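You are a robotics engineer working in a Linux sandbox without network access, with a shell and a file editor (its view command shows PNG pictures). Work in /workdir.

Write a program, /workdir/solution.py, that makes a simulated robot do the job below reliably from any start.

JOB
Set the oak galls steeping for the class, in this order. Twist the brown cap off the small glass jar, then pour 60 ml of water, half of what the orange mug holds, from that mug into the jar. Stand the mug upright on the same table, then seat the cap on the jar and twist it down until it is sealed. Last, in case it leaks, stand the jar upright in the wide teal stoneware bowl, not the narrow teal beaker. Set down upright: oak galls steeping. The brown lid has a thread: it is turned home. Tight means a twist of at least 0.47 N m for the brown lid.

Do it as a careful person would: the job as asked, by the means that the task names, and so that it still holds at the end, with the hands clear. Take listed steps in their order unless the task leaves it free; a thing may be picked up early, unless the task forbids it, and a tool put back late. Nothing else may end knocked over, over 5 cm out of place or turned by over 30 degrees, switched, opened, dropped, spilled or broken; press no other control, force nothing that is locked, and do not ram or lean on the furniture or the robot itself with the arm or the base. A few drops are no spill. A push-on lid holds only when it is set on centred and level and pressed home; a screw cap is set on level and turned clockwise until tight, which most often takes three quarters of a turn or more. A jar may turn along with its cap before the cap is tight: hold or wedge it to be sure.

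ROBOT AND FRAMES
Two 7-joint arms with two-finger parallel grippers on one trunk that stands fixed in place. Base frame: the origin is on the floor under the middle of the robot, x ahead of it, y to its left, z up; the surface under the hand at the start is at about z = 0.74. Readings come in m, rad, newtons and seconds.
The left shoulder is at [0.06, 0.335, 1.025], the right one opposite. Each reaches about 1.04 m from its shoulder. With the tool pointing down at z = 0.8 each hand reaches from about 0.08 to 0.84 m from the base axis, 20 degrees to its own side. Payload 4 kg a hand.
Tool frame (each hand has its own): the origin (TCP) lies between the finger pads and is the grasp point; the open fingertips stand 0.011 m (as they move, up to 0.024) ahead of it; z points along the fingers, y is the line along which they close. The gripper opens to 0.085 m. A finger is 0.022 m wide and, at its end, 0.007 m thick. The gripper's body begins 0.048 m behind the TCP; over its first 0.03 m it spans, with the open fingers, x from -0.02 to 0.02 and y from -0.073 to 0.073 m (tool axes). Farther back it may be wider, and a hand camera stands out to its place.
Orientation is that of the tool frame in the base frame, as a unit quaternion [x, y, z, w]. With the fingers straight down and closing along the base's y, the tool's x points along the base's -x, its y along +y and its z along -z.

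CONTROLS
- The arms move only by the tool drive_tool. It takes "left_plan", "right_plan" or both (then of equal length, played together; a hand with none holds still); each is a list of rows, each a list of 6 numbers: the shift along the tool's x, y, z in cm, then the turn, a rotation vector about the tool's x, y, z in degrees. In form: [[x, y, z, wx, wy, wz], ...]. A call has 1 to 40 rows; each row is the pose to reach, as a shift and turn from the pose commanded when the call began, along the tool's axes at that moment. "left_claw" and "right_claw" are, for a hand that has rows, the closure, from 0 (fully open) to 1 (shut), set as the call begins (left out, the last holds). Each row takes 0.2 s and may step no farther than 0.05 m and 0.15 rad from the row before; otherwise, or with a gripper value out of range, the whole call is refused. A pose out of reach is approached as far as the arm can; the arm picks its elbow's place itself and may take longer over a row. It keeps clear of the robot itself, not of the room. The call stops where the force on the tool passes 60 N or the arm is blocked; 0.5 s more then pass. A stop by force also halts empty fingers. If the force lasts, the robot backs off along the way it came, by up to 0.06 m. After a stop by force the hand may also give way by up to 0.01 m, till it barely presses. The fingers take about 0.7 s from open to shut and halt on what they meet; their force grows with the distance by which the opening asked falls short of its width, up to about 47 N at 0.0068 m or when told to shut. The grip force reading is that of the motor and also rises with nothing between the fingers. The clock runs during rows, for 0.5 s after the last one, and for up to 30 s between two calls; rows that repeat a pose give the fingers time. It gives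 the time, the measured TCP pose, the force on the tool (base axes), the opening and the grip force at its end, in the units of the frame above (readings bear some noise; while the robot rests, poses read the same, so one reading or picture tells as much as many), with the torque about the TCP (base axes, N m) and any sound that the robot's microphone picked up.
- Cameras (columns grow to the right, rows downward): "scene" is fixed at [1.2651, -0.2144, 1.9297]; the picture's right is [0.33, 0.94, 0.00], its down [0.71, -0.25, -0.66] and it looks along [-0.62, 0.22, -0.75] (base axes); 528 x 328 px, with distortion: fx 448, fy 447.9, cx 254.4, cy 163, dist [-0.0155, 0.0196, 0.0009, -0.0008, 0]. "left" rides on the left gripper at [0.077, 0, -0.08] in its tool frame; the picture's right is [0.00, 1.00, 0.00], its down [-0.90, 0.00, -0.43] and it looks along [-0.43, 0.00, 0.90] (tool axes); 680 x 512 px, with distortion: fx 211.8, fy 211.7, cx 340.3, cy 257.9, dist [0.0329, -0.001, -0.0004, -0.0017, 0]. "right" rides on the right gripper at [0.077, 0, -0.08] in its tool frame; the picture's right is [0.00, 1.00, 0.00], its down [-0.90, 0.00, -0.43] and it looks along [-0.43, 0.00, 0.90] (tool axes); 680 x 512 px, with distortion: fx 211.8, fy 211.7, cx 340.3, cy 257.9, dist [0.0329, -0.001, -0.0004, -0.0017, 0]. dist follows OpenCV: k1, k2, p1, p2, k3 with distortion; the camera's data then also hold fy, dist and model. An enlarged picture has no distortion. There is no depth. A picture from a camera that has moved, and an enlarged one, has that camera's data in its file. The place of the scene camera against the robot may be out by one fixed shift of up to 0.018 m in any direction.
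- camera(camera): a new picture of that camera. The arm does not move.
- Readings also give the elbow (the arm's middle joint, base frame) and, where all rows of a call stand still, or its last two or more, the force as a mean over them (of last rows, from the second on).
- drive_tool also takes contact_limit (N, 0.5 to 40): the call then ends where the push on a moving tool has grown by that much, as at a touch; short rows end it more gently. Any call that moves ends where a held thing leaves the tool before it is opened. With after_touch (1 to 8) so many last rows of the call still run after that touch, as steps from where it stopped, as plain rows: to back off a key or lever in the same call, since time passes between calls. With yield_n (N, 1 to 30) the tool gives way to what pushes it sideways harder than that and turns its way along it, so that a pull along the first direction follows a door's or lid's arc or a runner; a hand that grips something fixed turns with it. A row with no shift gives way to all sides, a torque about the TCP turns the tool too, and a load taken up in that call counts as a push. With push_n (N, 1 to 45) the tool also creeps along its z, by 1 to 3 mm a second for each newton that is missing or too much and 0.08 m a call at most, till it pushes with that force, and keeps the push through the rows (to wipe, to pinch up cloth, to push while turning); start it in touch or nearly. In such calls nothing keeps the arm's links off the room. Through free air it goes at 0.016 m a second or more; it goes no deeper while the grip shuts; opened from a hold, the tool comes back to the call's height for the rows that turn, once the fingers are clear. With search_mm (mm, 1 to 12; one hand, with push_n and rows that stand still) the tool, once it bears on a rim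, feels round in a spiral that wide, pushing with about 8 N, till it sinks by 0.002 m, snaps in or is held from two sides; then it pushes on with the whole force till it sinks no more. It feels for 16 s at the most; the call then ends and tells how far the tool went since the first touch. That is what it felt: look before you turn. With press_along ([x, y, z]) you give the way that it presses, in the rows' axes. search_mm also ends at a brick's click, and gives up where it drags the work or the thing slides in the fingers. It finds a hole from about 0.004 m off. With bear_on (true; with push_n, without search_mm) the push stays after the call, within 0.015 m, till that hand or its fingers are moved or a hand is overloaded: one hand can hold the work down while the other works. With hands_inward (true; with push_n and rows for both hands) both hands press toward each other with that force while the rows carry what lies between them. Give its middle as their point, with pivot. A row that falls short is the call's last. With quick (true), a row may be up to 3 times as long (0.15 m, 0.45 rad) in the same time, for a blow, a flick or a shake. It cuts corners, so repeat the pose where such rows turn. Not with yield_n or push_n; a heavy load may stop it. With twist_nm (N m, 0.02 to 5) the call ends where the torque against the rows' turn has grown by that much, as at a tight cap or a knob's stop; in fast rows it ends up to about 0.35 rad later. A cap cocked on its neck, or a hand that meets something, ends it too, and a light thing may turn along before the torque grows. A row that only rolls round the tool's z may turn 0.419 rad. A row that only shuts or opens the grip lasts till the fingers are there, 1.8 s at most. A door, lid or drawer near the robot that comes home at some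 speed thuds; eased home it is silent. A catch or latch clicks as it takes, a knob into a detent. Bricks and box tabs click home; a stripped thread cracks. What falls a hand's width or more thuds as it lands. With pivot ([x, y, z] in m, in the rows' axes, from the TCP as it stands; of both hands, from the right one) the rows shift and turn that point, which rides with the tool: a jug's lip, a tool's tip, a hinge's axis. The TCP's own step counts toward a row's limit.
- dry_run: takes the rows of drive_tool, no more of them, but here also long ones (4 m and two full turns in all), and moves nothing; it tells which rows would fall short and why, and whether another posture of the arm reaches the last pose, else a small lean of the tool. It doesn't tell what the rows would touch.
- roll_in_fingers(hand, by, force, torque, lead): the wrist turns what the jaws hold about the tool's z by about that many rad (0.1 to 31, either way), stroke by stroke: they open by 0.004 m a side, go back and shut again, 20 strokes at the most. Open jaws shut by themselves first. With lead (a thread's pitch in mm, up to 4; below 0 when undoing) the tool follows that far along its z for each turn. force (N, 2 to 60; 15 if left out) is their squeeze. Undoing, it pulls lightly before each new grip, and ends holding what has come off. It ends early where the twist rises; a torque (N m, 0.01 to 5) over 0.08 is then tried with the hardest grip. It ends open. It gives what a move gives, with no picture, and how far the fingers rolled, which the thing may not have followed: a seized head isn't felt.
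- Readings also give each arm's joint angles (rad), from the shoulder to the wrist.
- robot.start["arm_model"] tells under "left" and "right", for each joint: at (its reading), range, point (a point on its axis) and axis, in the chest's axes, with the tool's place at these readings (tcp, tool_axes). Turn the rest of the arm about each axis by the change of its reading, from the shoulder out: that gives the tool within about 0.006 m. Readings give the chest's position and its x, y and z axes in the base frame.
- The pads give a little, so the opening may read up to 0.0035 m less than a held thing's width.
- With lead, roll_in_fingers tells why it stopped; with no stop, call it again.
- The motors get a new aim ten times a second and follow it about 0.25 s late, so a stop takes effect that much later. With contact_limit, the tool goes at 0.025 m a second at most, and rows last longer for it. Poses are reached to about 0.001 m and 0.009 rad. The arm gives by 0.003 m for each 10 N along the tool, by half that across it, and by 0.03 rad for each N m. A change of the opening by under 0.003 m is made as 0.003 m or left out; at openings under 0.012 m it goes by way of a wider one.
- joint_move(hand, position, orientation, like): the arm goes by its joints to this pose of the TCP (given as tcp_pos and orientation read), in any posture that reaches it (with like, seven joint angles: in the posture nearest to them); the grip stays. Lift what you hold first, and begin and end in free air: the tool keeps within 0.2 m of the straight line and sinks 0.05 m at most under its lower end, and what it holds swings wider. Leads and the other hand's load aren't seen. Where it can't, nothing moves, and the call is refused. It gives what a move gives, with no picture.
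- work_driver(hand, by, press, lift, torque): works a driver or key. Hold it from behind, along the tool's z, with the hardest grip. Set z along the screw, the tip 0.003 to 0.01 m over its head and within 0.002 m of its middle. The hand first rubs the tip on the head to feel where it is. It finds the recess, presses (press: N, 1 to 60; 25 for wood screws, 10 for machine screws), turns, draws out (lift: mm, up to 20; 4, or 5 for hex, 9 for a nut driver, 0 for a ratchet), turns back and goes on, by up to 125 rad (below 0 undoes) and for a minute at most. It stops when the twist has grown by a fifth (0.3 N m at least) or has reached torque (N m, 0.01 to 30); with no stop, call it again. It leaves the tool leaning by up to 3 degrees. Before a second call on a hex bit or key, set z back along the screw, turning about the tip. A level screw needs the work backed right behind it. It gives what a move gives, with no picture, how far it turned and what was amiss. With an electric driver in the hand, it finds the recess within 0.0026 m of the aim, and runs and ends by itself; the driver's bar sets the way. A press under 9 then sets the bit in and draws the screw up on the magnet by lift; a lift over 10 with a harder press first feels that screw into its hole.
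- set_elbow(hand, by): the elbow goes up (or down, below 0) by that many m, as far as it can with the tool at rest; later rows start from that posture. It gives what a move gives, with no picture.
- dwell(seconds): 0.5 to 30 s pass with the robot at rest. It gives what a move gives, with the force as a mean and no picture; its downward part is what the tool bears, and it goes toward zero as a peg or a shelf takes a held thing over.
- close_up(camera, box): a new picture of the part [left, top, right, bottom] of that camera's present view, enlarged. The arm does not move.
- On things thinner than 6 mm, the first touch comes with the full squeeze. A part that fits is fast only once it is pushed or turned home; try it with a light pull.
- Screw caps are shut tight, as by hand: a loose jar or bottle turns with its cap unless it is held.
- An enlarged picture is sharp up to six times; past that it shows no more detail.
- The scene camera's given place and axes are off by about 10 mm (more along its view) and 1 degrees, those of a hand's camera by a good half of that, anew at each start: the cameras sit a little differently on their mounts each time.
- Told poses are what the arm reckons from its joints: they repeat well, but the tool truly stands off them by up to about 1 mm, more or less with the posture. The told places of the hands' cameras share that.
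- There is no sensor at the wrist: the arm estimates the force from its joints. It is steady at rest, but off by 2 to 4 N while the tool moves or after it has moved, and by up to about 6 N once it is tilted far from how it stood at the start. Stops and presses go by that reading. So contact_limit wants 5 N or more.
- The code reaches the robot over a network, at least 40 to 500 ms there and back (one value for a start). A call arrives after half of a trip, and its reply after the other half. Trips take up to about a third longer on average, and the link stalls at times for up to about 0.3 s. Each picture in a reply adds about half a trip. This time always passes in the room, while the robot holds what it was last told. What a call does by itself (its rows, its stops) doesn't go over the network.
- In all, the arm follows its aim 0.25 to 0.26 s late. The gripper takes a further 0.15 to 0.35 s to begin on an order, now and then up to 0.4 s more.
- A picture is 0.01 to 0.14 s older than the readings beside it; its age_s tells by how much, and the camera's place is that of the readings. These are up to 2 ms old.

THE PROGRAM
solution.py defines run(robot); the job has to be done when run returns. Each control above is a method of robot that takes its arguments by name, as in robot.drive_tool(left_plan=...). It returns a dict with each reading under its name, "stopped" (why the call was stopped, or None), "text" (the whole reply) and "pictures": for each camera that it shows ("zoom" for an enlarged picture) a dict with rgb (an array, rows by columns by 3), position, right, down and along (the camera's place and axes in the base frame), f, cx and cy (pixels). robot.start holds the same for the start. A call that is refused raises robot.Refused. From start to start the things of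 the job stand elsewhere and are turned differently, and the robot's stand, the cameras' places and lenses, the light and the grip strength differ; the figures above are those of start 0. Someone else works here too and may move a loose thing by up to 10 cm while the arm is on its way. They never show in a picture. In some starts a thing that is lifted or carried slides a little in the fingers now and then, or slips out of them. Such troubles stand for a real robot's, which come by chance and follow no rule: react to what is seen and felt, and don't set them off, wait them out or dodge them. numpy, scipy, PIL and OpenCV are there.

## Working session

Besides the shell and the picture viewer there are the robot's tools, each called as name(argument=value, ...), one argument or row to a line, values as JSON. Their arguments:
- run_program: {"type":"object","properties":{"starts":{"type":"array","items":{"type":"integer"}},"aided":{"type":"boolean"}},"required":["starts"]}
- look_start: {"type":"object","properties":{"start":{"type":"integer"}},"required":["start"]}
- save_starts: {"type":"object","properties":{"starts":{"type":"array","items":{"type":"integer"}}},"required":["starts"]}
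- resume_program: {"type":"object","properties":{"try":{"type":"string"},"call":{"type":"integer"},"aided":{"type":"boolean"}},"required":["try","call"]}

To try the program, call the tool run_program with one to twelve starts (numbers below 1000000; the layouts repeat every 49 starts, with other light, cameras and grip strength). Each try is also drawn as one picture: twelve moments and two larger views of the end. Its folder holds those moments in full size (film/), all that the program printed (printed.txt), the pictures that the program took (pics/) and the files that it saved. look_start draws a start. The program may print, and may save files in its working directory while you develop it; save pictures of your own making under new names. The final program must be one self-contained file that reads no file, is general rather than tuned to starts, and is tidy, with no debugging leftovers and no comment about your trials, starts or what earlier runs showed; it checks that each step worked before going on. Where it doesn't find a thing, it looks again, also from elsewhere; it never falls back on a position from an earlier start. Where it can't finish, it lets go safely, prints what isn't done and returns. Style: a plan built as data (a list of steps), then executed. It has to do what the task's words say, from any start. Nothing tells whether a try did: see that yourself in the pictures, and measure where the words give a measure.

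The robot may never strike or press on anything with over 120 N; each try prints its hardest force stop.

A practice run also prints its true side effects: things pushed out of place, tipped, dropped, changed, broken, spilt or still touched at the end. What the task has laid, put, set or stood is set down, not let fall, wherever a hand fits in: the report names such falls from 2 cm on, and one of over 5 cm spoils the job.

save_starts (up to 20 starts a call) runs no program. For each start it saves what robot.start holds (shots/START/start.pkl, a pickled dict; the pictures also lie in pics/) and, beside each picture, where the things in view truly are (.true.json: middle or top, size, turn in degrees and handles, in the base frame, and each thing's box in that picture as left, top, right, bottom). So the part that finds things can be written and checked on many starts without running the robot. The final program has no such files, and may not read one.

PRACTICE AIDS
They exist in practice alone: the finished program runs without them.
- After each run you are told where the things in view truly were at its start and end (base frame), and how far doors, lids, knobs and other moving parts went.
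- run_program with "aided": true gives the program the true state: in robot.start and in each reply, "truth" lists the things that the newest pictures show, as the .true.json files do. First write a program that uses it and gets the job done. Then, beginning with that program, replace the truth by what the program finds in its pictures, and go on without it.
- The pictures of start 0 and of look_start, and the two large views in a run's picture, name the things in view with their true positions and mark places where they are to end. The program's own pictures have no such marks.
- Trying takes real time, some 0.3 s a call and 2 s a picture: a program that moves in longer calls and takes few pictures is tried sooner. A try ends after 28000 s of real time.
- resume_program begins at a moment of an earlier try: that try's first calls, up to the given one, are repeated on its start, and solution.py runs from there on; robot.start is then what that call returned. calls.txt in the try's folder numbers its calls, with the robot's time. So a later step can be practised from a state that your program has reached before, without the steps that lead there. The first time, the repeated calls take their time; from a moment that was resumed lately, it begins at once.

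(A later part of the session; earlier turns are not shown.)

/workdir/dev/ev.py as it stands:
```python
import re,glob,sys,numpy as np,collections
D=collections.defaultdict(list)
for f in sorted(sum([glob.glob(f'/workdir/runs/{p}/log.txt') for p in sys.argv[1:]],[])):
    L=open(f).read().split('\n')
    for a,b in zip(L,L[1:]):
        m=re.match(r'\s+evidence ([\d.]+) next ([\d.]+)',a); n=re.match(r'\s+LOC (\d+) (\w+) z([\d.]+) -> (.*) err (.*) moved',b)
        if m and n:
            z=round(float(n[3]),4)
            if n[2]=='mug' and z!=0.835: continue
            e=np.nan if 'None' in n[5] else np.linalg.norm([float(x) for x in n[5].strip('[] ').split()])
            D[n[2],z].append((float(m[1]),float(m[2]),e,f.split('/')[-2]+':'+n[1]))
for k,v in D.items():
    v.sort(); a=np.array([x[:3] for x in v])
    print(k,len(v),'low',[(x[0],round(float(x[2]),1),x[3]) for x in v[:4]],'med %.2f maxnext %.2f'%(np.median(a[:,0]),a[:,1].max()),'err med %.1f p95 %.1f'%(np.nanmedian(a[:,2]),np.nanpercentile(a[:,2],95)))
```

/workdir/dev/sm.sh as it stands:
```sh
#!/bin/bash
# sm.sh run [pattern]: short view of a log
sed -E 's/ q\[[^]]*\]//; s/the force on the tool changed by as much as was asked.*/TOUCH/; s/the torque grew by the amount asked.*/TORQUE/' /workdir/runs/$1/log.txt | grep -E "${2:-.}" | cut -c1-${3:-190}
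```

run_program(
  starts=[4,6,8,16,20,22,23,24,26,27,32,37],
  aided=true,
)

```text
start 4: the program ran to its end; ended at 503 s after 219 calls; force stops 0; side effects: none; picture: runs/044_start4/film.png
truly, at the start (base frame, m): oak gall jar middle [0.285, -0.022, 0.789], turned -89.0 degrees; mug middle [0.4, 0.259, 0.787], turned 116.0 degrees; far class table top [0.8, 0.225, 0.74], turned -180.0 degrees; stoneware bowl middle [0.659, -0.219, 0.786], turned -72.0 degrees; brown lid middle [0.285, -0.022, 0.834], turned -89.0 degrees; yarn ball middle [0.61, 0.243, 0.78], turned -120.0 degrees; yarn ball middle [0.677, 0.357, 0.78], turned 160.0 degrees; yarn ball middle [0.275, 0.48, 0.78], turned -100.0 degrees; yarn ball middle [0.638, 0.487, 0.78], turned -180.0 degrees; yarn ball middle [0.762, 0.241, 0.78], turned 130.0 degrees; yarn ball middle [0.729, 0.136, 0.78], turned 160.0 degrees; yarn ball middle [0.541, 0.592, 0.78], turned 160.0 degrees
truly, at the end (base frame, m): oak gall jar middle [0.658, -0.223, 0.793], turned -90.0 degrees; mug middle [0.298, 0.112, 0.787], turned 149.0 degrees; far class table top [0.8, 0.225, 0.74], turned -180.0 degrees; stoneware bowl middle [0.659, -0.219, 0.786], turned -73.0 degrees; yarn ball middle [0.275, 0.48, 0.78], turned -100.0 degrees; brown lid middle [0.658, -0.223, 0.838], turned 155.0 degrees; yarn ball middle [0.61, 0.243, 0.78], turned -120.0 degrees; yarn ball middle [0.638, 0.487, 0.78], turned -180.0 degrees; yarn ball middle [0.541, 0.592, 0.78], turned 160.0 degrees; yarn ball middle [0.677, 0.357, 0.78], turned 160.0 degrees; yarn ball middle [0.34, 0.695, 0.78], turned 135.0 degrees; yarn ball middle [0.465, 0.71, 0.78], turned 145.0 degrees
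Setback in 'pour 60 ml into the jar and stand the mug upright': the mug is out of place in the fingers
Poured 61 ml of 119 ml, by the level in the mug.
The oak galls are steeping.

start 6: the program ran to its end; ended at 456 s after 194 calls; force stops 0; side effects: none; picture: runs/044_start6/film.png
truly, at the start (base frame, m): oak gall jar middle [0.372, -0.067, 0.789], turned -70.0 degrees; mug middle [0.353, 0.228, 0.787], turned -167.0 degrees; stoneware bowl middle [0.383, -0.254, 0.786], turned 12.0 degrees; brown lid middle [0.372, -0.067, 0.834], turned -70.0 degrees
truly, at the end (base frame, m): oak gall jar middle [0.383, -0.254, 0.793], turned -78.0 degrees; mug middle [0.301, 0.11, 0.787], turned 145.0 degrees; stoneware bowl middle [0.383, -0.254, 0.786], turned 12.0 degrees; brown lid middle [0.383, -0.254, 0.838], turned 158.0 degrees; yarn ball middle [0.61, 0.343, 0.78], turned -120.0 degrees; yarn ball middle [0.275, 0.58, 0.78], turned -100.0 degrees; yarn ball middle [0.677, 0.457, 0.78], turned 160.0 degrees; yarn ball middle [0.638, 0.587, 0.78], turned -180.0 degrees; yarn ball middle [0.729, 0.236, 0.78], turned 160.0 degrees
Poured 64 ml of 118 ml, by the level in the mug.
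Setback in 'stand the jar in the bowl': the right arm stopped short (stopped in row 5 (right hand): the held t
The oak galls are steeping.

start 8: the program ran to its end; ended at 441 s after 187 calls; force stops 0; side effects: none; picture: runs/044_start8/film.png
truly, at the start (base frame, m): oak gall jar middle [0.341, 0.1, 0.789], turned -106.0 degrees; mug middle [0.336, 0.244, 0.787], turned -107.0 degrees; far class table top [0.8, 0.225, 0.74], turned 180.0 degrees; stoneware bowl middle [0.315, -0.315, 0.786], turned -27.0 degrees; brown lid middle [0.341, 0.1, 0.834], turned -106.0 degrees; yarn ball middle [0.61, 0.242, 0.78], turned -120.0 degrees; yarn ball middle [0.677, 0.357, 0.78], turned 160.0 degrees; yarn ball middle [0.275, 0.48, 0.78], turned -100.0 degrees; yarn ball middle [0.638, 0.487, 0.78], turned 180.0 degrees; yarn ball middle [0.762, 0.241, 0.78], turned 130.0 degrees; yarn ball middle [0.541, 0.592, 0.78], turned 160.0 degrees; yarn ball middle [0.73, 0.136, 0.78], turned 160.0 degrees
truly, at the end (base frame, m): oak gall jar middle [0.315, -0.315, 0.793], turned -107.0 degrees; mug middle [0.3, 0.112, 0.787], turned 143.0 degrees; far class table top [0.8, 0.225, 0.74], turned 180.0 degrees; stoneware bowl middle [0.315, -0.315, 0.786], turned -27.0 degrees; brown lid middle [0.315, -0.315, 0.838], turned 127.0 degrees; yarn ball middle [0.275, 0.48, 0.78], turned -100.0 degrees; yarn ball middle [0.61, 0.242, 0.78], turned -120.0 degrees; yarn ball middle [0.638, 0.487, 0.78], turned 180.0 degrees; yarn ball middle [0.541, 0.592, 0.78], turned 160.0 degrees; yarn ball middle [0.677, 0.357, 0.78], turned 160.0 degrees; yarn ball middle [0.341, 0.695, 0.78], turned 135.0 degrees; yarn ball middle [0.465, 0.71, 0.78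], turned 145.0 degrees
Poured 61 ml of 119 ml, by the level in the mug.
The oak galls are steeping.

start 16: the program ran to its end; ended at 449 s after 186 calls; force stops 0; side effects: none; picture: runs/044_start16/film.png
truly, at the start (base frame, m): oak gall jar middle [0.462, -0.283, 0.789], turned -136.0 degrees; mug middle [0.491, 0.069, 0.787], turned -8.0 degrees; far class table top [0.8, 0.225, 0.74], turned 180.0 degrees; stoneware bowl middle [0.738, -0.348, 0.786], turned -135.0 degrees; brown lid middle [0.462, -0.283, 0.834], turned -136.0 degrees; yarn ball middle [0.61, 0.242, 0.78], turned -120.0 degrees; yarn ball middle [0.73, 0.136, 0.78], turned 160.0 degrees
truly, at the end (base frame, m): oak gall jar middle [0.738, -0.347, 0.793], turned -138.0 degrees; mug middle [0.301, 0.11, 0.787], turned 149.0 degrees; far class table top [0.8, 0.225, 0.74], turned 180.0 degrees; stoneware bowl middle [0.738, -0.348, 0.786], turned -135.0 degrees; yarn ball middle [0.275, 0.48, 0.78], turned -100.0 degrees; yarn ball middle [0.61, 0.242, 0.78], turned -120.0 degrees; yarn ball middle [0.638, 0.487, 0.78], turned 180.0 degrees; yarn ball middle [0.541, 0.592, 0.78], turned 160.0 degrees; yarn ball middle [0.677, 0.357, 0.78], turned 160.0 degrees; brown lid middle [0.738, -0.347, 0.838], turned 99.0 degrees
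Poured 63 ml of 118 ml, by the level in the mug.
The oak galls are steeping.

start 20: the program ran to its end; ended at 510 s after 186 calls; force stops 0; side effects: none; picture: runs/044_start20/film.png
truly, at the start (base frame, m): oak gall jar middle [0.513, -0.114, 0.789], turned -176.0 degrees; mug middle [0.318, -0.065, 0.787], turned -122.0 degrees; stoneware bowl middle [0.476, -0.356, 0.786], turned -91.0 degrees; brown lid middle [0.513, -0.114, 0.834], turned -176.0 degrees; yarn ball middle [0.61, 0.242, 0.78], turned -120.0 degrees; yarn ball middle [0.73, 0.136, 0.78], turned 160.0 degrees
truly, at the end (base frame, m): oak gall jar middle [0.476, -0.357, 0.793], turned -171.0 degrees; mug middle [0.302, 0.108, 0.787], turned 150.0 degrees; stoneware bowl middle [0.476, -0.356, 0.786], turned -91.0 degrees; brown lid middle [0.476, -0.357, 0.838], turned 56.0 degrees; yarn ball middle [0.275, 0.48, 0.78], turned -100.0 degrees; yarn ball middle [0.61, 0.242, 0.78], turned -120.0 degrees; yarn ball middle [0.638, 0.487, 0.78], turned 180.0 degrees; yarn ball middle [0.541, 0.592, 0.78], turned 160.0 degrees; yarn ball middle [0.677, 0.357, 0.78], turned 160.0 degrees; yarn ball middle [0.341, 0.695, 0.78], turned 135.0 degrees; yarn ball middle [0.465, 0.71, 0.78], turned 145.0 degrees
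Poured 60 ml of 120 ml, by the level in the mug.
The oak galls are steeping.

start 22: the program ran to its end; ended at 479 s after 187 calls; force stops 0; side effects: none; picture: runs/044_start22/film.png
truly, at the start (base frame, m): oak gall jar middle [0.421, -0.302, 0.789], turned 122.0 degrees; mug middle [0.491, 0.276, 0.787], turned -171.0 degrees; stoneware bowl middle [0.517, -0.125, 0.786], turned 115.0 degrees; brown lid middle [0.421, -0.302, 0.834], turned 122.0 degrees
truly, at the end (base frame, m): oak gall jar middle [0.517, -0.126, 0.793], turned 118.0 degrees; mug middle [0.298, 0.109, 0.787], turned 150.0 degrees; stoneware bowl middle [0.517, -0.125, 0.786], turned 115.0 degrees; yarn ball middle [0.325, 0.43, 0.78], turned -100.0 degrees; brown lid middle [0.517, -0.126, 0.838], turned -5.0 degrees; yarn ball middle [0.591, 0.542, 0.78], turned 160.0 degrees; yarn ball middle [0.391, 0.645, 0.78], turned 135.0 degrees; yarn ball middle [0.688, 0.437, 0.78], turned 180.0 degrees; yarn ball middle [0.66, 0.192, 0.78], turned -120.0 degrees; yarn ball middle [0.515, 0.66, 0.78], turned 145.0 degrees; yarn ball middle [0.727, 0.307, 0.78], turned 160.0 degrees
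Poured 59 ml of 121 ml, by the level in the mug.
The oak galls are steeping.

start 23: the program ran to its end; ended at 502 s after 189 calls; force stops 0; side effects: none; picture: runs/044_start23/film.png
truly, at the start (base frame, m): oak gall jar middle [0.504, -0.08, 0.789], turned 74.0 degrees; mug middle [0.459, 0.062, 0.787], turned 16.0 degrees; stoneware bowl middle [0.695, -0.202, 0.786], turned -179.0 degrees; brown lid middle [0.504, -0.08, 0.834], turned 74.0 degrees; yarn ball middle [0.61, 0.243, 0.78], turned -120.0 degrees
truly, at the end (base frame, m): oak gall jar middle [0.695, -0.202, 0.793], turned 72.0 degrees; mug middle [0.3, 0.108, 0.787], turned 150.0 degrees; stoneware bowl middle [0.695, -0.202, 0.786], turned -179.0 degrees; yarn ball middle [0.275, 0.48, 0.78], turned -100.0 degrees; yarn ball middle [0.61, 0.243, 0.78], turned -120.0 degrees; yarn ball middle [0.638, 0.487, 0.78], turned -180.0 degrees; yarn ball middle [0.541, 0.592, 0.78], turned 160.0 degrees; yarn ball middle [0.677, 0.357, 0.78], turned 160.0 degrees; brown lid middle [0.695, -0.202, 0.838], turned -52.0 degrees; yarn ball middle [0.34, 0.695, 0.78], turned 135.0 degrees; yarn ball middle [0.465, 0.71, 0.78], turned 145.0 degrees
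Poured 65 ml of 117 ml, by the level in the mug.
The oak galls are steeping.

start 24: the program ran to its end; ended at 458 s after 186 calls; force stops 0; side effects: none; picture: runs/044_start24/film.png
truly, at the start (base frame, m): oak gall jar middle [0.446, 0.007, 0.789], turned 38.0 degrees; mug middle [0.256, 0.116, 0.787], turned -82.0 degrees; far class table top [0.8, 0.175, 0.74], turned 180.0 degrees; stoneware bowl middle [0.543, -0.383, 0.786], turned -53.0 degrees; brown lid middle [0.446, 0.007, 0.834], turned 38.0 degrees; yarn ball middle [0.61, 0.192, 0.78], turned -120.0 degrees; yarn ball middle [0.677, 0.307, 0.78], turned 160.0 degrees; yarn ball middle [0.275, 0.43, 0.78], turned -100.0 degrees; yarn ball middle [0.73, 0.086, 0.78], turned 160.0 degrees
truly, at the end (base frame, m): oak gall jar middle [0.544, -0.382, 0.793], turned 40.0 degrees; mug middle [0.3, 0.108, 0.787], turned 151.0 degrees; far class table top [0.8, 0.175, 0.74], turned 180.0 degrees; stoneware bowl middle [0.543, -0.383, 0.786], turned -53.0 degrees; brown lid middle [0.544, -0.382, 0.838], turned -83.0 degrees; yarn ball middle [0.275, 0.43, 0.78], turned -100.0 degrees; yarn ball middle [0.541, 0.542, 0.78], turned 160.0 degrees; yarn ball middle [0.638, 0.437, 0.78], turned 180.0 degrees; yarn ball middle [0.61, 0.192, 0.78], turned -120.0 degrees; yarn ball middle [0.677, 0.307, 0.78], turned 160.0 degrees; yarn ball middle [0.341, 0.645, 0.78], turned 135.0 degrees; yarn ball middle [0.465, 0.66, 0.78], turned 145.0 degrees; yarn ball middle [0.689, 0.566, 0.78], turned 180.0 degrees
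Poured 61 ml of 118 ml, by the level in the mug.
The oak galls are steeping.

start 26: the program ran to its end; ended at 498 s after 185 calls; force stops 0; side effects: none; picture: runs/044_start26/film.png
truly, at the start (base frame, m): oak gall jar middle [0.343, -0.182, 0.789], turned 107.0 degrees; mug middle [0.402, 0.018, 0.787], turned -176.0 degrees; far class table top [0.8, 0.275, 0.74], turned 180.0 degrees; stoneware bowl middle [0.69, -0.294, 0.786], turned -127.0 degrees; brown lid middle [0.343, -0.182, 0.834], turned 107.0 degrees; yarn ball middle [0.61, 0.292, 0.78], turned -120.0 degrees; yarn ball middle [0.73, 0.186, 0.78], turned 160.0 degrees; yarn ball middle [0.772, 0.08, 0.78], turned 180.0 degrees
truly, at the end (base frame, m): oak gall jar middle [0.692, -0.295, 0.793], turned 104.0 degrees; mug middle [0.3, 0.108, 0.787], turned 151.0 degrees; far class table top [0.8, 0.275, 0.74], turned 180.0 degrees; stoneware bowl middle [0.69, -0.294, 0.786], turned -127.0 degrees; yarn ball middle [0.275, 0.53, 0.78], turned -100.0 degrees; yarn ball middle [0.61, 0.292, 0.78], turned -120.0 degrees; brown lid middle [0.692, -0.295, 0.838], turned -19.0 degrees; yarn ball middle [0.677, 0.407, 0.78], turned 160.0 degrees; yarn ball middle [0.638, 0.537, 0.78], turned 180.0 degrees; yarn ball middle [0.541, 0.642, 0.78], turned 160.0 degrees
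Poured 61 ml of 119 ml, by the level in the mug.
The oak galls are steeping.

start 27: the program ran to its end; ended at 462 s after 196 calls; force stops 0; side effects: none; picture: runs/044_start27/film.png
truly, at the start (base frame, m): oak gall jar middle [0.542, -0.246, 0.789], turned -32.0 degrees; mug middle [0.348, -0.053, 0.787], turned -95.0 degrees; far class table top [0.8, 0.225, 0.74], turned -180.0 degrees; stoneware bowl middle [0.387, -0.295, 0.786], turned -161.0 degrees; brown lid middle [0.542, -0.246, 0.834], turned -32.0 degrees; yarn ball middle [0.61, 0.243, 0.78], turned -120.0 degrees
truly, at the end (base frame, m): oak gall jar middle [0.388, -0.295, 0.793], turned -35.0 degrees; mug middle [0.298, 0.114, 0.787], turned 148.0 degrees; far class table top [0.8, 0.225, 0.74], turned -180.0 degrees; stoneware bowl middle [0.387, -0.295, 0.786], turned -161.0 degrees; brown lid middle [0.388, -0.295, 0.838], turned -154.0 degrees; yarn ball middle [0.275, 0.48, 0.78], turned -100.0 degrees; yarn ball middle [0.61, 0.243, 0.78], turned -120.0 degrees; yarn ball middle [0.638, 0.487, 0.78], turned -180.0 degrees; yarn ball middle [0.541, 0.592, 0.78], turned 160.0 degrees; yarn ball middle [0.677, 0.357, 0.78], turned 160.0 degrees; yarn ball middle [0.34, 0.695, 0.78], turned 135.0 degrees; yarn ball middle [0.465, 0.71, 0.78], turned 145.0 degrees
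Poured 63 ml of 118 ml, by the level in the mug.
Setback in 'stand the jar in the bowl': the right arm stopped short (stopped in row 8 (right hand): the held t
The oak galls are steeping.

start 32: the program ran to its end; ended at 495 s after 204 calls; force stops 0; side effects: none; picture: runs/044_start32/film.png
truly, at the start (base frame, m): oak gall jar middle [0.339, 0.125, 0.789], turned -17.0 degrees; mug middle [0.317, 0.0, 0.787], turned 34.0 degrees; stoneware bowl middle [0.691, -0.281, 0.786], turned 129.0 degrees; brown lid middle [0.339, 0.125, 0.834], turned -17.0 degrees; yarn ball middle [0.61, 0.292, 0.78], turned -120.0 degrees; yarn ball middle [0.677, 0.407, 0.78], turned 160.0 degrees; yarn ball middle [0.275, 0.53, 0.78], turned -100.0 degrees
truly, at the end (base frame, m): oak gall jar middle [0.69, -0.28, 0.793], turned -20.0 degrees; mug middle [0.299, 0.108, 0.787], turned 155.0 degrees; stoneware bowl middle [0.691, -0.281, 0.786], turned 129.0 degrees; yarn ball middle [0.275, 0.53, 0.78], turned -100.0 degrees; yarn ball middle [0.61, 0.292, 0.78], turned -120.0 degrees; brown lid middle [0.69, -0.28, 0.838], turned -150.0 degrees; yarn ball middle [0.677, 0.407, 0.78], turned 160.0 degrees; yarn ball middle [0.638, 0.537, 0.78], turned 180.0 degrees; yarn ball middle [0.541, 0.642, 0.78], turned 160.0 degrees
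Setback in 'set mug and jar side by side': the right arm stopped short (stopped in row 5 (right hand): the hel
Setback in 'set mug and jar side by side': the right arm stopped short (stopped in row 6 (right hand): the hel
Poured 62 ml of 119 ml, by the level in the mug.
The oak galls are steeping.

start 37: the program ran to its end; ended at 652 s after 298 calls; force stops 0; side effects: none; picture: runs/044_start37/film.png
truly, at the start (base frame, m): oak gall jar middle [0.282, 0.137, 0.789], turned -72.0 degrees; mug middle [0.391, 0.265, 0.787], turned 140.0 degrees; far class table top [0.8, 0.275, 0.74], turned -180.0 degrees; stoneware bowl middle [0.319, -0.311, 0.786], turned -11.0 degrees; brown lid middle [0.282, 0.137, 0.834], turned -72.0 degrees; yarn ball middle [0.61, 0.293, 0.78], turned -120.0 degrees; yarn ball middle [0.677, 0.407, 0.78], turned 160.0 degrees; yarn ball middle [0.275, 0.53, 0.78], turned -100.0 degrees; yarn ball middle [0.729, 0.186, 0.78], turned 160.0 degrees; yarn ball middle [0.638, 0.537, 0.78], turned -180.0 degrees; yarn ball middle [0.762, 0.291, 0.78], turned 130.0 degrees
truly, at the end (base frame, m): oak gall jar middle [0.319, -0.308, 0.793], turned -75.0 degrees; mug middle [0.3, 0.117, 0.787], turned 141.0 degrees; far class table top [0.8, 0.275, 0.74], turned -180.0 degrees; stoneware bowl middle [0.319, -0.311, 0.786], turned -11.0 degrees; brown lid middle [0.319, -0.308, 0.838], turned 160.0 degrees; yarn ball middle [0.275, 0.53, 0.78], turned -100.0 degrees; yarn ball middle [0.61, 0.293, 0.78], turned -120.0 degrees; yarn ball middle [0.677, 0.407, 0.78], turned 160.0 degrees; yarn ball middle [0.638, 0.537, 0.78], turned -180.0 degrees; yarn ball middle [0.541, 0.642, 0.78], turned 160.0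 degrees
Setback in 'pour 60 ml into the jar and stand the mug upright': the mug is out of place in the fingers
Setback in 'pour 60 ml into the jar and stand the mug upright': the mug is out of place in the fingers
Poured 63 ml of 118 ml, by the level in the mug.
Setback in 'stand the jar in the bowl': the right arm stopped short (stopped in row 5 (right hand): the held t
The oak galls are steeping.
```

```bash
cd /workdir/dev; for s in 6 27 37 32; do echo "== $s"; ./sm.sh 044_start$s . 260 | grep -v evidence | grep -B2 -A4 "^[0-9].*the held" | sed "s/'mug.*//; s/the commanded pose is now the measured one//" | grep -v "^##" | cut -c1-215; done; python ev.py '044*'
```

```text
== 6
177 t424 {'right_plan': 23, 'contact_limit': 8} [0.46, 0.0488, 0.8481] y-119.9 l0.1 t-0.1 F[0.1, 0.2, 1.1] Mz0.07 w0.0853 
178 t426 {'right_plan': 2, 'right_claw': 0.44} [0.4603, 0.0485, 0.8486] y-120.3 l0.1 t-0.1 F[0.6, 0.9, 2.3] Mz0.08 w0.0588 
179 t427 {'right_plan': 8} [0.4597, 0.0482, 0.9077] y-120.3 l0.1 t0.1 F[0.1, -0.2, -0.2] Mz-0.22 w0.0473 stopped in row 5 (right hand): the held thing left the tool; 
180 t429 {'right_plan': 2, 'right_claw': 0.0} [0.4596, 0.0485, 0.9073] y-120.3 l0.1 t-0.1 F[0.9, 0.2, 0.2] Mz-0.2 w0.0853 
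181 t430 {'right_plan': 3} [0.4596, 0.0485, 0.9594] y-120.3 l0.1 t-0.1 F[1.2, 0.1, 0.9] Mz-0.19 w0.0853 
   cpu 0.4 {'oak gall jar': ([0.463, 0.05, 0.789], -78.0, 0), 
== 27
178 t430 {'right_plan': 22, 'contact_limit': 8} [0.4574, 0.0516, 0.8493] y-119.8 l0.0 t-0.3 F[-2.2, 0.1, -1.3] Mz0.24 w0.0851 
179 t432 {'right_plan': 2, 'right_claw': 0.44} [0.4571, 0.0516, 0.8498] y-119.8 l0.1 t0.1 F[-0.5, 0.5, -0.5] Mz0.15 w0.0591 
180 t434 {'right_plan': 8} [0.4552, 0.0518, 0.9586] y-119.7 l0.1 t0.2 F[0.3, 0.1, -2.9] Mz0.0 w0.0473 stopped in row 8 (right hand): the held thing left the tool; 
181 t436 {'right_plan': 2, 'right_claw': 0.0} [0.4552, 0.0517, 0.9587] y-119.7 l0.1 t0.1 F[0.7, 0.2, -3.3] Mz-0.03 w0.0851 
182 t436 {'right_plan': 1} [0.4552, 0.0517, 0.9587] y-119.7 l0.1 t0.1 F[0.7, 0.2, -3.2] Mz-0.04 w0.0851 
   cpu 0.3 {'oak gall jar': ([0.44, 0.058, 0.789], -35.0, 0), 
== 37
281 t620 {'right_plan': 22, 'contact_limit': 8} [0.4571, 0.0497, 0.8482] y-120.0 l-0.3 t-0.0 F[1.0, -0.8, 2.1] Mz0.15 w0.0851 
282 t621 {'right_plan': 2, 'right_claw': 0.44} [0.4569, 0.0499, 0.8484] y-120.0 l-0.3 t-0.0 F[0.0, -0.7, 2.4] Mz0.1 w0.0588 
283 t623 {'right_plan': 8} [0.4566, 0.049, 0.907] y-120.1 l0.2 t0.1 F[1.0, -1.0, -1.0] Mz-0.06 w0.0473 stopped in row 5 (right hand): the held thing left the tool; 
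284 t624 {'right_plan': 2, 'right_claw': 0.0} [0.4565, 0.0494, 0.9071] y-120.1 l0.2 t0.1 F[0.8, -1.1, -1.0] Mz-0.05 w0.0851 
285 t626 {'right_plan': 3} [0.4563, 0.0487, 0.9586] y-120.1 l0.3 t0.2 F[1.3, -1.0, -0.4] Mz-0.02 w0.0851 
   cpu 0.3 {'oak gall jar': ([0.457, 0.052, 0.789], -76.0, 0), 
== 32
28 t79 {'right_plan': 22, 'contact_limit': 8} [0.3382, 0.1235, 0.8483] y-119.6 l0.1 t-0.2 F[-1.9, 0.4, 0.7] Mz-0.03 w0.0852 
29 t81 {'right_plan': 2, 'right_claw': 0.44} [0.3382, 0.1235, 0.8491] y-119.7 l0.1 t-0.2 F[-1.4, -0.1, 0.9] Mz-0.06 w0.0583 
30 t83 {'right_plan': 12} [0.3696, 0.1053, 0.8659] y-119.7 l0.1 t-0.2 F[-0.1, 0.0, -0.5] Mz0.0 w0.0473 stopped in row 5 (right hand): the held thing left the tool; 
31 t84 {'right_plan': 2, 'right_claw': 0.0} [0.3695, 0.1054, 0.8661] y-119.7 l0.1 t-0.2 F[0.0, 0.0, -0.3] Mz0.01 w0.0852 
32 t86 {'right_plan': 5} [0.3695, 0.1051, 0.9592] y-119.7 l0.2 t-0.1 F[-1.7, -0.9, -1.8] Mz-0.12 w0.0852 
   cpu 0.4 {'oak gall jar': ([0.333, 0.13, 0.789], -19.0, 0), 
--
36 t93 {'right_plan': 22, 'contact_limit': 8} [0.3327, 0.1288, 0.8478] y-120.0 l-0.1 t-0.2 F[-1.3, -1.1, -0.2] Mz0.04 w0.0852 
37 t95 {'right_plan': 2, 'right_claw': 0.44} [0.3327, 0.1288, 0.8478] y-120.0 l-0.1 t-0.2 F[-1.5, -1.3, 0.3] Mz0.04 w0.0583 
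38 t96 {'right_plan': 12} [0.3782, 0.1005, 0.8672] y-120.0 l0.1 t0.1 F[-1.2, -0.7, -0.7] Mz-0.02 w0.0473 stopped in row 6 (right hand): the held thing left the tool; 
39 t98 {'right_plan': 2, 'right_claw': 0.0} [0.3781, 0.1005, 0.867] y-120.0 l0.1 t0.1 F[-1.2, -1.0, -0.7] Mz-0.02 w0.0852 
40 t100 {'right_plan': 5} [0.3785, 0.1001, 0.9596] y-120.0 l0.1 t0.1 F[-1.7, 0.4, -1.1] Mz-0.05 w0.0852 
   cpu 0.6 {'oak gall jar': ([0.345, 0.121, 0.789], -21.0, 0), 
('mug', 0.835) 99 low [(0.68, 2.7, '044_start22:121'), (0.69, 1.7, '044_start22:103'), (0.81, 1.6, '044_start23:105'), (0.83, 2.0, '044_start23:123')] med 0.94 maxnext 0.32 err med 1.8 p95 2.9
('jar', 0.8405) 68 low [(0.75, 1.5, '044_start27:39'), (0.75, 1.4, '044_start26:38'), (0.78, 2.0, '044_start20:175'), (0.81, 0.9, '044_start24:38')] med 0.87 maxnext 0.49 err med 0.9 p95 1.6
('cap', 0.755) 38 low [(0.97, 1.1, '044_start24:88'), (0.99, 0.9, '044_start24:134'), (1.0, 0.9, '044_start24:147'), (1.01, 0.5, '044_start26:88')] med 1.03 maxnext 0.40 err med 0.9 p95 1.4
('jar', 0.8235) 79 low [(0.7, 0.9, '044_start4:146'), (0.7, 0.8, '044_start37:208'), (0.71, 0.4, '044_start8:114'), (0.72, 0.5, '044_start23:115')] med 0.82 maxnext 0.32 err med 0.8 p95 1.4
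('held', 0.835) 44 low [(0.47, nan, '044_start37:113'), (0.56, 100.4, '044_start37:149'), (0.57, 112.1, '044_start4:112'), (0.74, 118.2, '044_start37:147')] med 0.99 maxnext 0.42 err med 99.7 p95 117.5
('bowl', 0.83) 12 low [(0.62, 2.3, '044_start4:213'), (0.64, 1.0, '044_start8:181'), (0.64, 1.3, '044_start37:292'), (0.65, 0.4, '044_start20:180')] med 0.66 maxnext 0.55 err med 0.6 p95 1.9
('jar', 0.8475) 12 low [(0.94, 0.1, '044_start23:188'), (0.99, 0.3, '044_start4:218'), (1.02, 1.0, '044_start8:186'), (1.04, 0.7, '044_start24:185')] med 1.06 maxnext 0.54 err med 0.9 p95 1.5
```

```bash
cd /workdir; wc -l dev/main.py dev/tail.py; sed -n 1,330p dev/main.py
```

```text
  932 dev/main.py
   66 dev/tail.py
  998 total
"""Set the oak galls steeping: uncap the jar, pour 60 ml from the mug into it, seal it and stand it in the bowl.

The right hand works the cap and carries the jar. The left hand holds the jar against the twist and works the mug.
Everything is found with the hand cameras. Lengths are in metres, angles in degrees and volumes in millilitres.
"""
import copy
import itertools
from collections import namedtuple
from contextlib import contextmanager

import cv2
import numpy as np
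from numpy.linalg import norm
from scipy.ndimage import gaussian_filter1d
from scipy.optimize import brentq, least_squares
from scipy.spatial.transform import Rotation

# ---------------------------------------------------------------- The job and its things

DOSE = 60
DOSE_TOLERANCE = 6
OVERTILT = 5.2              # a brisk pour is cut off before it dribbles, so it tilts this much past the final level
SEALING_TORQUE = 0.8        # N m; the job asks for 0.47 at least
THREAD_PITCH = 0.003

# A thing is known by a level circle on it, its rim. `edges` are the colour changes on the way out across that rim.
# `reach` is how far it sticks out from its axis; `sweep` is the same with the hand that carries it.
ANY_CHANGE, TO_ORANGE, FROM_PINK = None, (1, 0, -1), (-1, 2, -1)
Thing = namedtuple("Thing", "name rim_z rim_radius edges reach sweep grip_z width")
CAPPED_JAR = Thing("jar", 0.8405, 0.0293, [ANY_CHANGE], 0.035, 0.055, 0.8485, 0.059)
OPEN_JAR = Thing("jar", 0.8235, 0.0297, [FROM_PINK], 0.035, 0.085, 0.800, 0.069)
CAP = Thing("cap", 0.755, 0.0293, [ANY_CHANGE], 0.030, 0.055, 0.7625, 0.059)
MUG = Thing("mug", 0.835, 0.0384, [TO_ORANGE, ANY_CHANGE], 0.078, 0.085, 0.810, 0.0775)
BOWL = Thing("bowl", 0.830, 0.0675, [ANY_CHANGE], 0.070, None, None, None)

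TABLE_Z = 0.74
JAR_MOUTH_Z = 0.838
CAP_SEAT_Z = 0.8515         # the height of the hand when the cap in it rests on the start of the thread
BOWL_FLOOR = 0.007
MUG_BORE = 0.034
MUG_FLOOR_Z = 0.7475

WORK_AREA = np.array([[0.30, -0.33], [0.49, 0.30]])     # the clear strip of table in front of the robot
WORK_SPOTS = np.array(list(itertools.product(*(np.arange(low, high, 0.02) for low, high in WORK_AREA.T))))
CLUTTER_CORNER = np.array([0.60, -0.10])                # easel and yarn stand beyond it and to its left
JAR_STATION = np.array([0.46, 0.05])
MUG_STATION = np.array([0.315, 0.10])
HANDLE_HEADING = 150
CAP_YAW = -40               # the right hand carries the cap at this yaw and tightens it from there
STROKE = 100

SHOULDER = np.array([0.06, 0.335, 1.025])
HOVER = 0.11                # a hand waits and looks from this far above its grip
MUG_GAP = 0.065             # from this far behind its grip the hand is clear of the mug's handle
SKIM = 0.018                # things are carried this far above the table where there is a free way
SAG = 0.016                 # by this much a thing may have slid down in the fingers
SAFE_Z = 0.92               # an empty hand clears all things of the job from here up
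VIEWPOINTS = [              # x, y, z, yaw and lean of the left hand for wide pictures; the right hand mirrors them
    (0.46, 0.27, 1.05, 40, -20),
    (0.38, 0.14, 1.08, 25, 0),
    (0.42, 0.12, 1.00, 110, 20),
    (0.43, 0.10, 1.04, 200, -10),
    (0.42, 0.27, 1.00, 290, 15),
]


class Setback(Exception):
    """A step did not go as planned and may be tried again."""


def heading(degrees):
    return np.stack([np.cos(np.radians(degrees)), np.sin(np.radians(degrees))], -1)


def bearing(vector):
    return np.degrees(np.arctan2(vector[1], vector[0]))


def wrap(degrees, period=360):
    return (degrees + period / 2) % period - period / 2


def unit(vectors):
    return vectors / norm(vectors, axis=-1, keepdims=True)


def at_height(xy, z):
    """Points from level positions and heights that broadcast against each other."""
    return np.stack(np.broadcast_arrays(xy[..., 0], xy[..., 1], z), -1)


def grid(low, high, step):
    return np.stack(np.meshgrid(np.arange(low[0], high[0], step), np.arange(low[1], high[1], step), indexing="ij"), -1)


# ---------------------------------------------------------------- Seeing

class View:
    """A picture with the geometry of its camera, corrected for how the camera really sits on its mount."""

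    def __init__(self, picture, mount_error=np.zeros(6)):
        axes = np.array([picture["right"], picture["down"], picture["along"]]).T
        self.rgb = picture["rgb"].astype(np.float32)
        self.origin = picture["position"] + axes @ mount_error[:3]
        self.axes = axes @ Rotation.from_rotvec(mount_error[3:]).as_matrix()
        self.focal = np.array([picture["f"], picture.get("fy", picture["f"])])
        self.centre = np.array([picture["cx"], picture["cy"]])
        self.distortion = picture.get("dist", np.zeros(5))

    def carried(self, start, end):
        """The same picture, with its camera moved along as the hand goes from one pose to the other."""
        view, turn = copy.copy(self), turn_of(end) * turn_of(start).inv()
        view.origin, view.axes = end[:3] + turn.apply(self.origin - start[:3]), turn.as_matrix() @ self.axes
        return view

    def pixels(self, points):
        local = (points - self.origin) @ self.axes
        x, y = np.moveaxis(np.clip(local[..., :2] / np.maximum(local[..., 2:], 1e-3), -2.5, 2.5), -1, 0)
        k1, k2, p1, p2, k3 = self.distortion
        r2 = x * x + y * y
        gain = 1 + r2 * (k1 + r2 * (k2 + r2 * k3))
        bent = x * gain + 2 * p1 * x * y + p2 * (r2 + 2 * x * x), y * gain + p1 * (r2 + 2 * y * y) + 2 * p2 * x * y
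        return np.stack(bent, -1) * self.focal + self.centre

    def colours(self, points):
        """The colours seen at an array of points; black outside the picture."""
        where = self.pixels(points).astype(np.float32).reshape(len(points), -1, 2)
        return cv2.remap(self.rgb, where, None, cv2.INTER_LINEAR).reshape(points.shape)

    def tones(self, points):
        """Colours on a scale on which the grain is about even from dark to bright."""
        return np.sqrt(self.colours(points) + 4)


def landmarks(view):
    """Features of the picture as if seen from straight above: their rays in the camera's axes, and signatures."""
    step = 0.0015
    points = at_height(grid(view.origin - 0.6, view.origin + 0.6, step), TABLE_Z)
    image = cv2.cvtColor(view.colours(points), cv2.COLOR_RGB2GRAY)
    inside = cv2.erode(np.uint8(image > 0), np.ones((15, 15)))
    sift = cv2.SIFT_create(4000, contrastThreshold=0.01, enable_precise_upscale=True)
    keys, signatures = sift.detectAndCompute(np.uint8(image), inside)
    rays = (points[0, 0] + step * np.array([(key.pt[1], key.pt[0], 0) for key in keys]) - view.origin) @ view.axes
    return unit(rays), np.sqrt(signatures)


def calibrate(pictures):
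    """The shift and turn of a hand camera on its mount with which the rays to the same landmarks meet."""
    views = [View(picture) for picture in pictures]
    rays, signatures = zip(*map(landmarks, views))
    matches = [(i, j, rays[i][best.queryIdx], rays[j][best.trainIdx])
               for i, j in itertools.combinations(range(len(views)), 2)
               for best, second in cv2.BFMatcher().knnMatch(signatures[i], signatures[j], k=2)
               if best.distance < 0.85 * second.distance]
    first, second, ray_a, ray_b = map(np.array, zip(*matches))
    off_the_hand = norm(ray_a - ray_b, axis=1) > 0.03
    told_origins, told_axes = np.array([view.origin for view in views]), np.array([view.axes for view in views])

    def meet(error):
        """By what angle the two rays of each match miss each other, and at what height they come closest."""
        origins, axes = told_origins + told_axes @ error[:3], told_axes @ Rotation.from_rotvec(error[3:]).as_matrix()
        a, b = np.einsum("nij,nj->ni", axes[first], ray_a), np.einsum("nij,nj->ni", axes[second], ray_b)
        base, normal = origins[second] - origins[first], np.cross(a, b)
        miss = (normal * base).sum(1) / np.hypot(norm(np.cross(base, a), axis=1), norm(np.cross(base, b), axis=1))
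        distance = (np.cross(base, b) * normal).sum(1) / (normal * normal).sum(1)
        return miss, origins[first, 2] + distance * a[:, 2]

    error, usual = np.zeros(6), np.array([0.01, 0.01, 0.02, 0.02, 0.02, 0.02])
    for noise in (0.02, 0.008, 0.003, 0.0015, 0.0015):
        miss, height = meet(error)
        good = off_the_hand & (abs(miss) < 4 * noise) & (height > -0.3) & (height < 1.0)
        error = least_squares(lambda e: np.r_[meet(e)[0][good] / noise, e / usual], error,
                              x_scale=usual, loss="cauchy").x
    if good.sum() < 100:
        raise Setback("the pictures have too little in common to calibrate a camera")
    return error


def rim_evidence(view, thing, places, step):
    """For each place of a grid, how well the edges around it line up to the thing's rim: about 1 at best."""
    colours = view.colours(at_height(places, thing.rim_z))
    seen = cv2.erode(np.uint8(colours.max(-1) > 0), np.ones((9, 9)))
    gx, gy = np.gradient(cv2.GaussianBlur(np.sqrt(colours + 4), (0, 0), 0.8), axis=(0, 1))
    size = int(thing.rim_radius / step) + 5
    x, y = np.mgrid[-size:size + 1, -size:size + 1]
    band = np.exp(-0.5 * ((np.hypot(x, y) - thing.rim_radius / step) / 0.9) ** 2)

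    def agreement(edge):
        if edge is ANY_CHANGE:
            power = cv2.GaussianBlur((gx * gx + gy * gy).sum(-1), (0, 0), 1)
            order, slope = 2, ((gx + 1j * gy) ** 2).sum(-1) / (power + 0.02)
        else:
            order, slope = 1, (gx + 1j * gy) @ edge
            slope /= np.hypot(abs(slope), 0.1)
        ring = band / band.sum() * np.exp(1j * order * np.arctan2(y, x))
        return cv2.filter2D(slope.real * seen, -1, ring.real) + cv2.filter2D(slope.imag * seen, -1, ring.imag)

    return np.mean([agreement(edge) for edge in thing.edges], 0)


def best_place(evidence, places, taken):
    """The free place with the most evidence; None if none is convincing."""
    free = (places - CLUTTER_CORNER).min(-1) < 0.05
    for other in taken:
        free &= norm(places - other, axis=-1) > 0.06
    best = np.unravel_index((evidence * free).argmax(), free.shape)
    return places[best] if free[best] and evidence[best] > 0.5 else None


def spot(views, thing, taken):
    """Where on the table several wide views agree that the thing stands."""
    places = grid((0.15, -0.55), (0.88, 0.50), 0.002)
    evidence = [cv2.dilate(rim_evidence(view, thing, places, 0.002), np.ones((3, 3))) for view in views]
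    agreed = np.sort(evidence, 0)[-max(2, len(views) // 3):].mean(0)
    return best_place(cv2.GaussianBlur(agreed, (0, 0), 1), places, taken)


def fit_rim(view, thing, centre):
    """The centre and the apparent radius of the rim, from the sharpest edge along each of its spokes."""
    spokes, radius, edge = heading(np.arange(0, 360, 3)), thing.rim_radius, thing.edges[0]
    for band in (0.004, 0.0025, 0.002):
        radii = radius + np.arange(-band - 0.001, band + 0.001, 0.0001)
        tones = view.tones(at_height(centre + spokes[:, None] * radii[:, None], thing.rim_z))
        change = np.gradient(cv2.GaussianBlur(tones, (0, 0), sigmaX=3, sigmaY=0.7), axis=1)[:, 10:-10]
        strength = norm(change, axis=-1) if edge is ANY_CHANGE else change @ edge
        rim = centre + spokes * radii[10 + strength.argmax(1), None]
        *centre, radius = least_squares(lambda c: norm(rim - c[:2], axis=1) - c[2], np.r_[centre, radius],
                                        x_scale=0.001, loss="cauchy", f_scale=0.0005).x
    return np.array(centre), radius


def locate(view, thing, near, taken):
    """The exact place of the thing in a close view; None if it is not there."""
    places = grid(near - 0.15, near + 0.15, 0.001)
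    rough = best_place(rim_evidence(view, thing, places, 0.001), places, taken)
    return None if rough is None else fit_rim(view, thing, rough)[0]


def handle_heading(views, centre):
    """The way the mug's handle points: where the outline of a warm-coloured, bent tube fits the edges best."""
    bend = heading(np.linspace(-70, 85, 24)) * (0.0265, 0.029) + (0.0437, 0.7964)
    spine = at_height(centre + heading(np.arange(360))[:, None] * bend[:, :1], bend[:, 1])
    scores = []
    for view in views:
        sight = unit(spine - view.origin)
        across = unit(np.cross(np.gradient(spine, axis=1), sight))
        outline = np.concatenate([spine + 0.0065 * across, spine - 0.0065 * across], 1)
        steps = [0.0015 * np.tile(way, (1, 2, 1)) for way in (across, np.cross(across, sight))]
        crosswise, lengthwise = (((view.tones(outline + s) - view.tones(outline - s)) ** 2).sum(-1) for s in steps)
        rays = outline - view.origin
        past_rim = view.origin + rays * (MUG.rim_z - view.origin[2]) / rays[..., 2:]
        visible = norm(past_rim[..., :2] - centre, axis=-1) > MUG.rim_radius + 0.003
        red, green, blue = np.moveaxis(np.tile(view.tones(spine), (1, 2, 1)), -1, 0)
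        fit = (crosswise - lengthwise) / (crosswise + lengthwise + 0.3) * (red > 1.1 * blue) * (green > blue)
        scores.append((fit * visible).sum(1) / np.sqrt(visible.sum(1) + 1))
    return float(gaussian_filter1d(np.sort(scores, 0)[-3:].mean(0), 1.5, mode="wrap").argmax())


def water_in_mug(view, centre):
    """The volume in the mug, from the height at which its warm-toned far wall gives way to grey water."""
    centre, radius = fit_rim(view, MUG, centre)
    far_wall = heading(bearing(centre - view.origin[:2]) + np.arange(-40, 41)) * MUG_BORE * radius / MUG.rim_radius
    heights = np.arange(0.82, MUG_FLOOR_Z, -0.0001)
    warmth = np.log(view.colours(at_height(centre + far_wall, heights[:, None])) + 10).mean(1) @ (1, -0.5, -0.5)
    level = heights[gaussian_filter1d(warmth, 8, order=1).argmin()]
    return 1e6 * np.pi * MUG_BORE ** 2 * (level - MUG_FLOOR_Z)


# ---------------------------------------------------------------- Poses and planning
# A pose is [x, y, z, yaw, lean, tip]. With all angles 0 the fingers point down and close along y. Yaw turns the hand
# about the vertical and counts whole turns, lean swings it about the closing line, and tip rolls it sideways.

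def pose(xy, z, yaw, lean=0, tip=0):
    return np.array([*xy, z, yaw, lean, tip], float)


def turn_of(stance):
    return Rotation.from_euler("ZXY", [stance[3], stance[5], 180 + stance[4]], degrees=True)


def raised(stance, by):
    return stance + [0, 0, by, 0, 0, 0]


def backed(stance, by):
    return stance - np.r_[turn_of(stance).apply([0, 0, by]), 0, 0, 0]


def apart(one, other, distance, angle):
    return norm((one - other)[:3]) > distance or norm((one - other)[3:]) > angle


def between(start, goal, step=0.04, turn=7):
    """Evenly spaced poses that lead from the start to the goal."""
    count = max(1, norm((goal - start)[:3]) / step, abs((goal - start)[3:]).sum() / turn)
    return list(np.linspace(start, goal, int(np.ceil(count)) + 1)[1:])


def through(stops, step):
    """Poses that lead from the first stop through all the others."""
    return [p for start, end in zip(stops, stops[1:]) if apart(start, end, 0.002, 1) for p in between(start, end, step)]


def in_reach(side, stance):
    """Whether the arm on that side (1 left, -1 right) takes the pose with some play in its elbow and wrist."""
    wrist = backed(stance, 0.31)[:3] - SHOULDER * (1, side, 1)
    return 0.255 < norm(wrist) < 0.71 and 25 < side * (stance[3] - bearing(wrist)) < 335


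def crowding(stance, others):
    """A cost for how near the fingers, knuckles and camera come to the clutter and to other things."""
    half = np.array([(0, 0.055, 0), (0, 0.08, -0.04), (0.1, 0.04, -0.06)])
    points = stance[:3] + turn_of(stance).apply(np.r_[half, half * (1, -1, 1)])
    depths = [(points[:, :2] - CLUTTER_CORNER).min(1) + 0.06]
    depths += [(reach + 0.02 - norm(points[:, :2] - place, axis=1)) * (points[:, 2] < 0.86) for place, reach in others]
    return ((np.maximum(depths, 0) / 0.05) ** 2).sum()


def route(start, goal, sweep, others):
    """The corners of the shortest way along the table that keeps clear of the other things; None if there is none."""
    entry = np.clip(start, *WORK_AREA)
    ways = [[start, entry, via, goal] for via in [(entry + goal) / 2, *WORK_SPOTS]]
    for way in sorted(ways, key=lambda way: norm(np.diff(way, axis=0), axis=1).sum()):
        points = np.concatenate(np.linspace(way[:-1], way[1:], 20))
        if all(norm(points - place, axis=1).min() > min(sweep + reach, norm(start - place), norm(goal - place)) - 0.002
               for place, reach in others):
            return way
    return None
```

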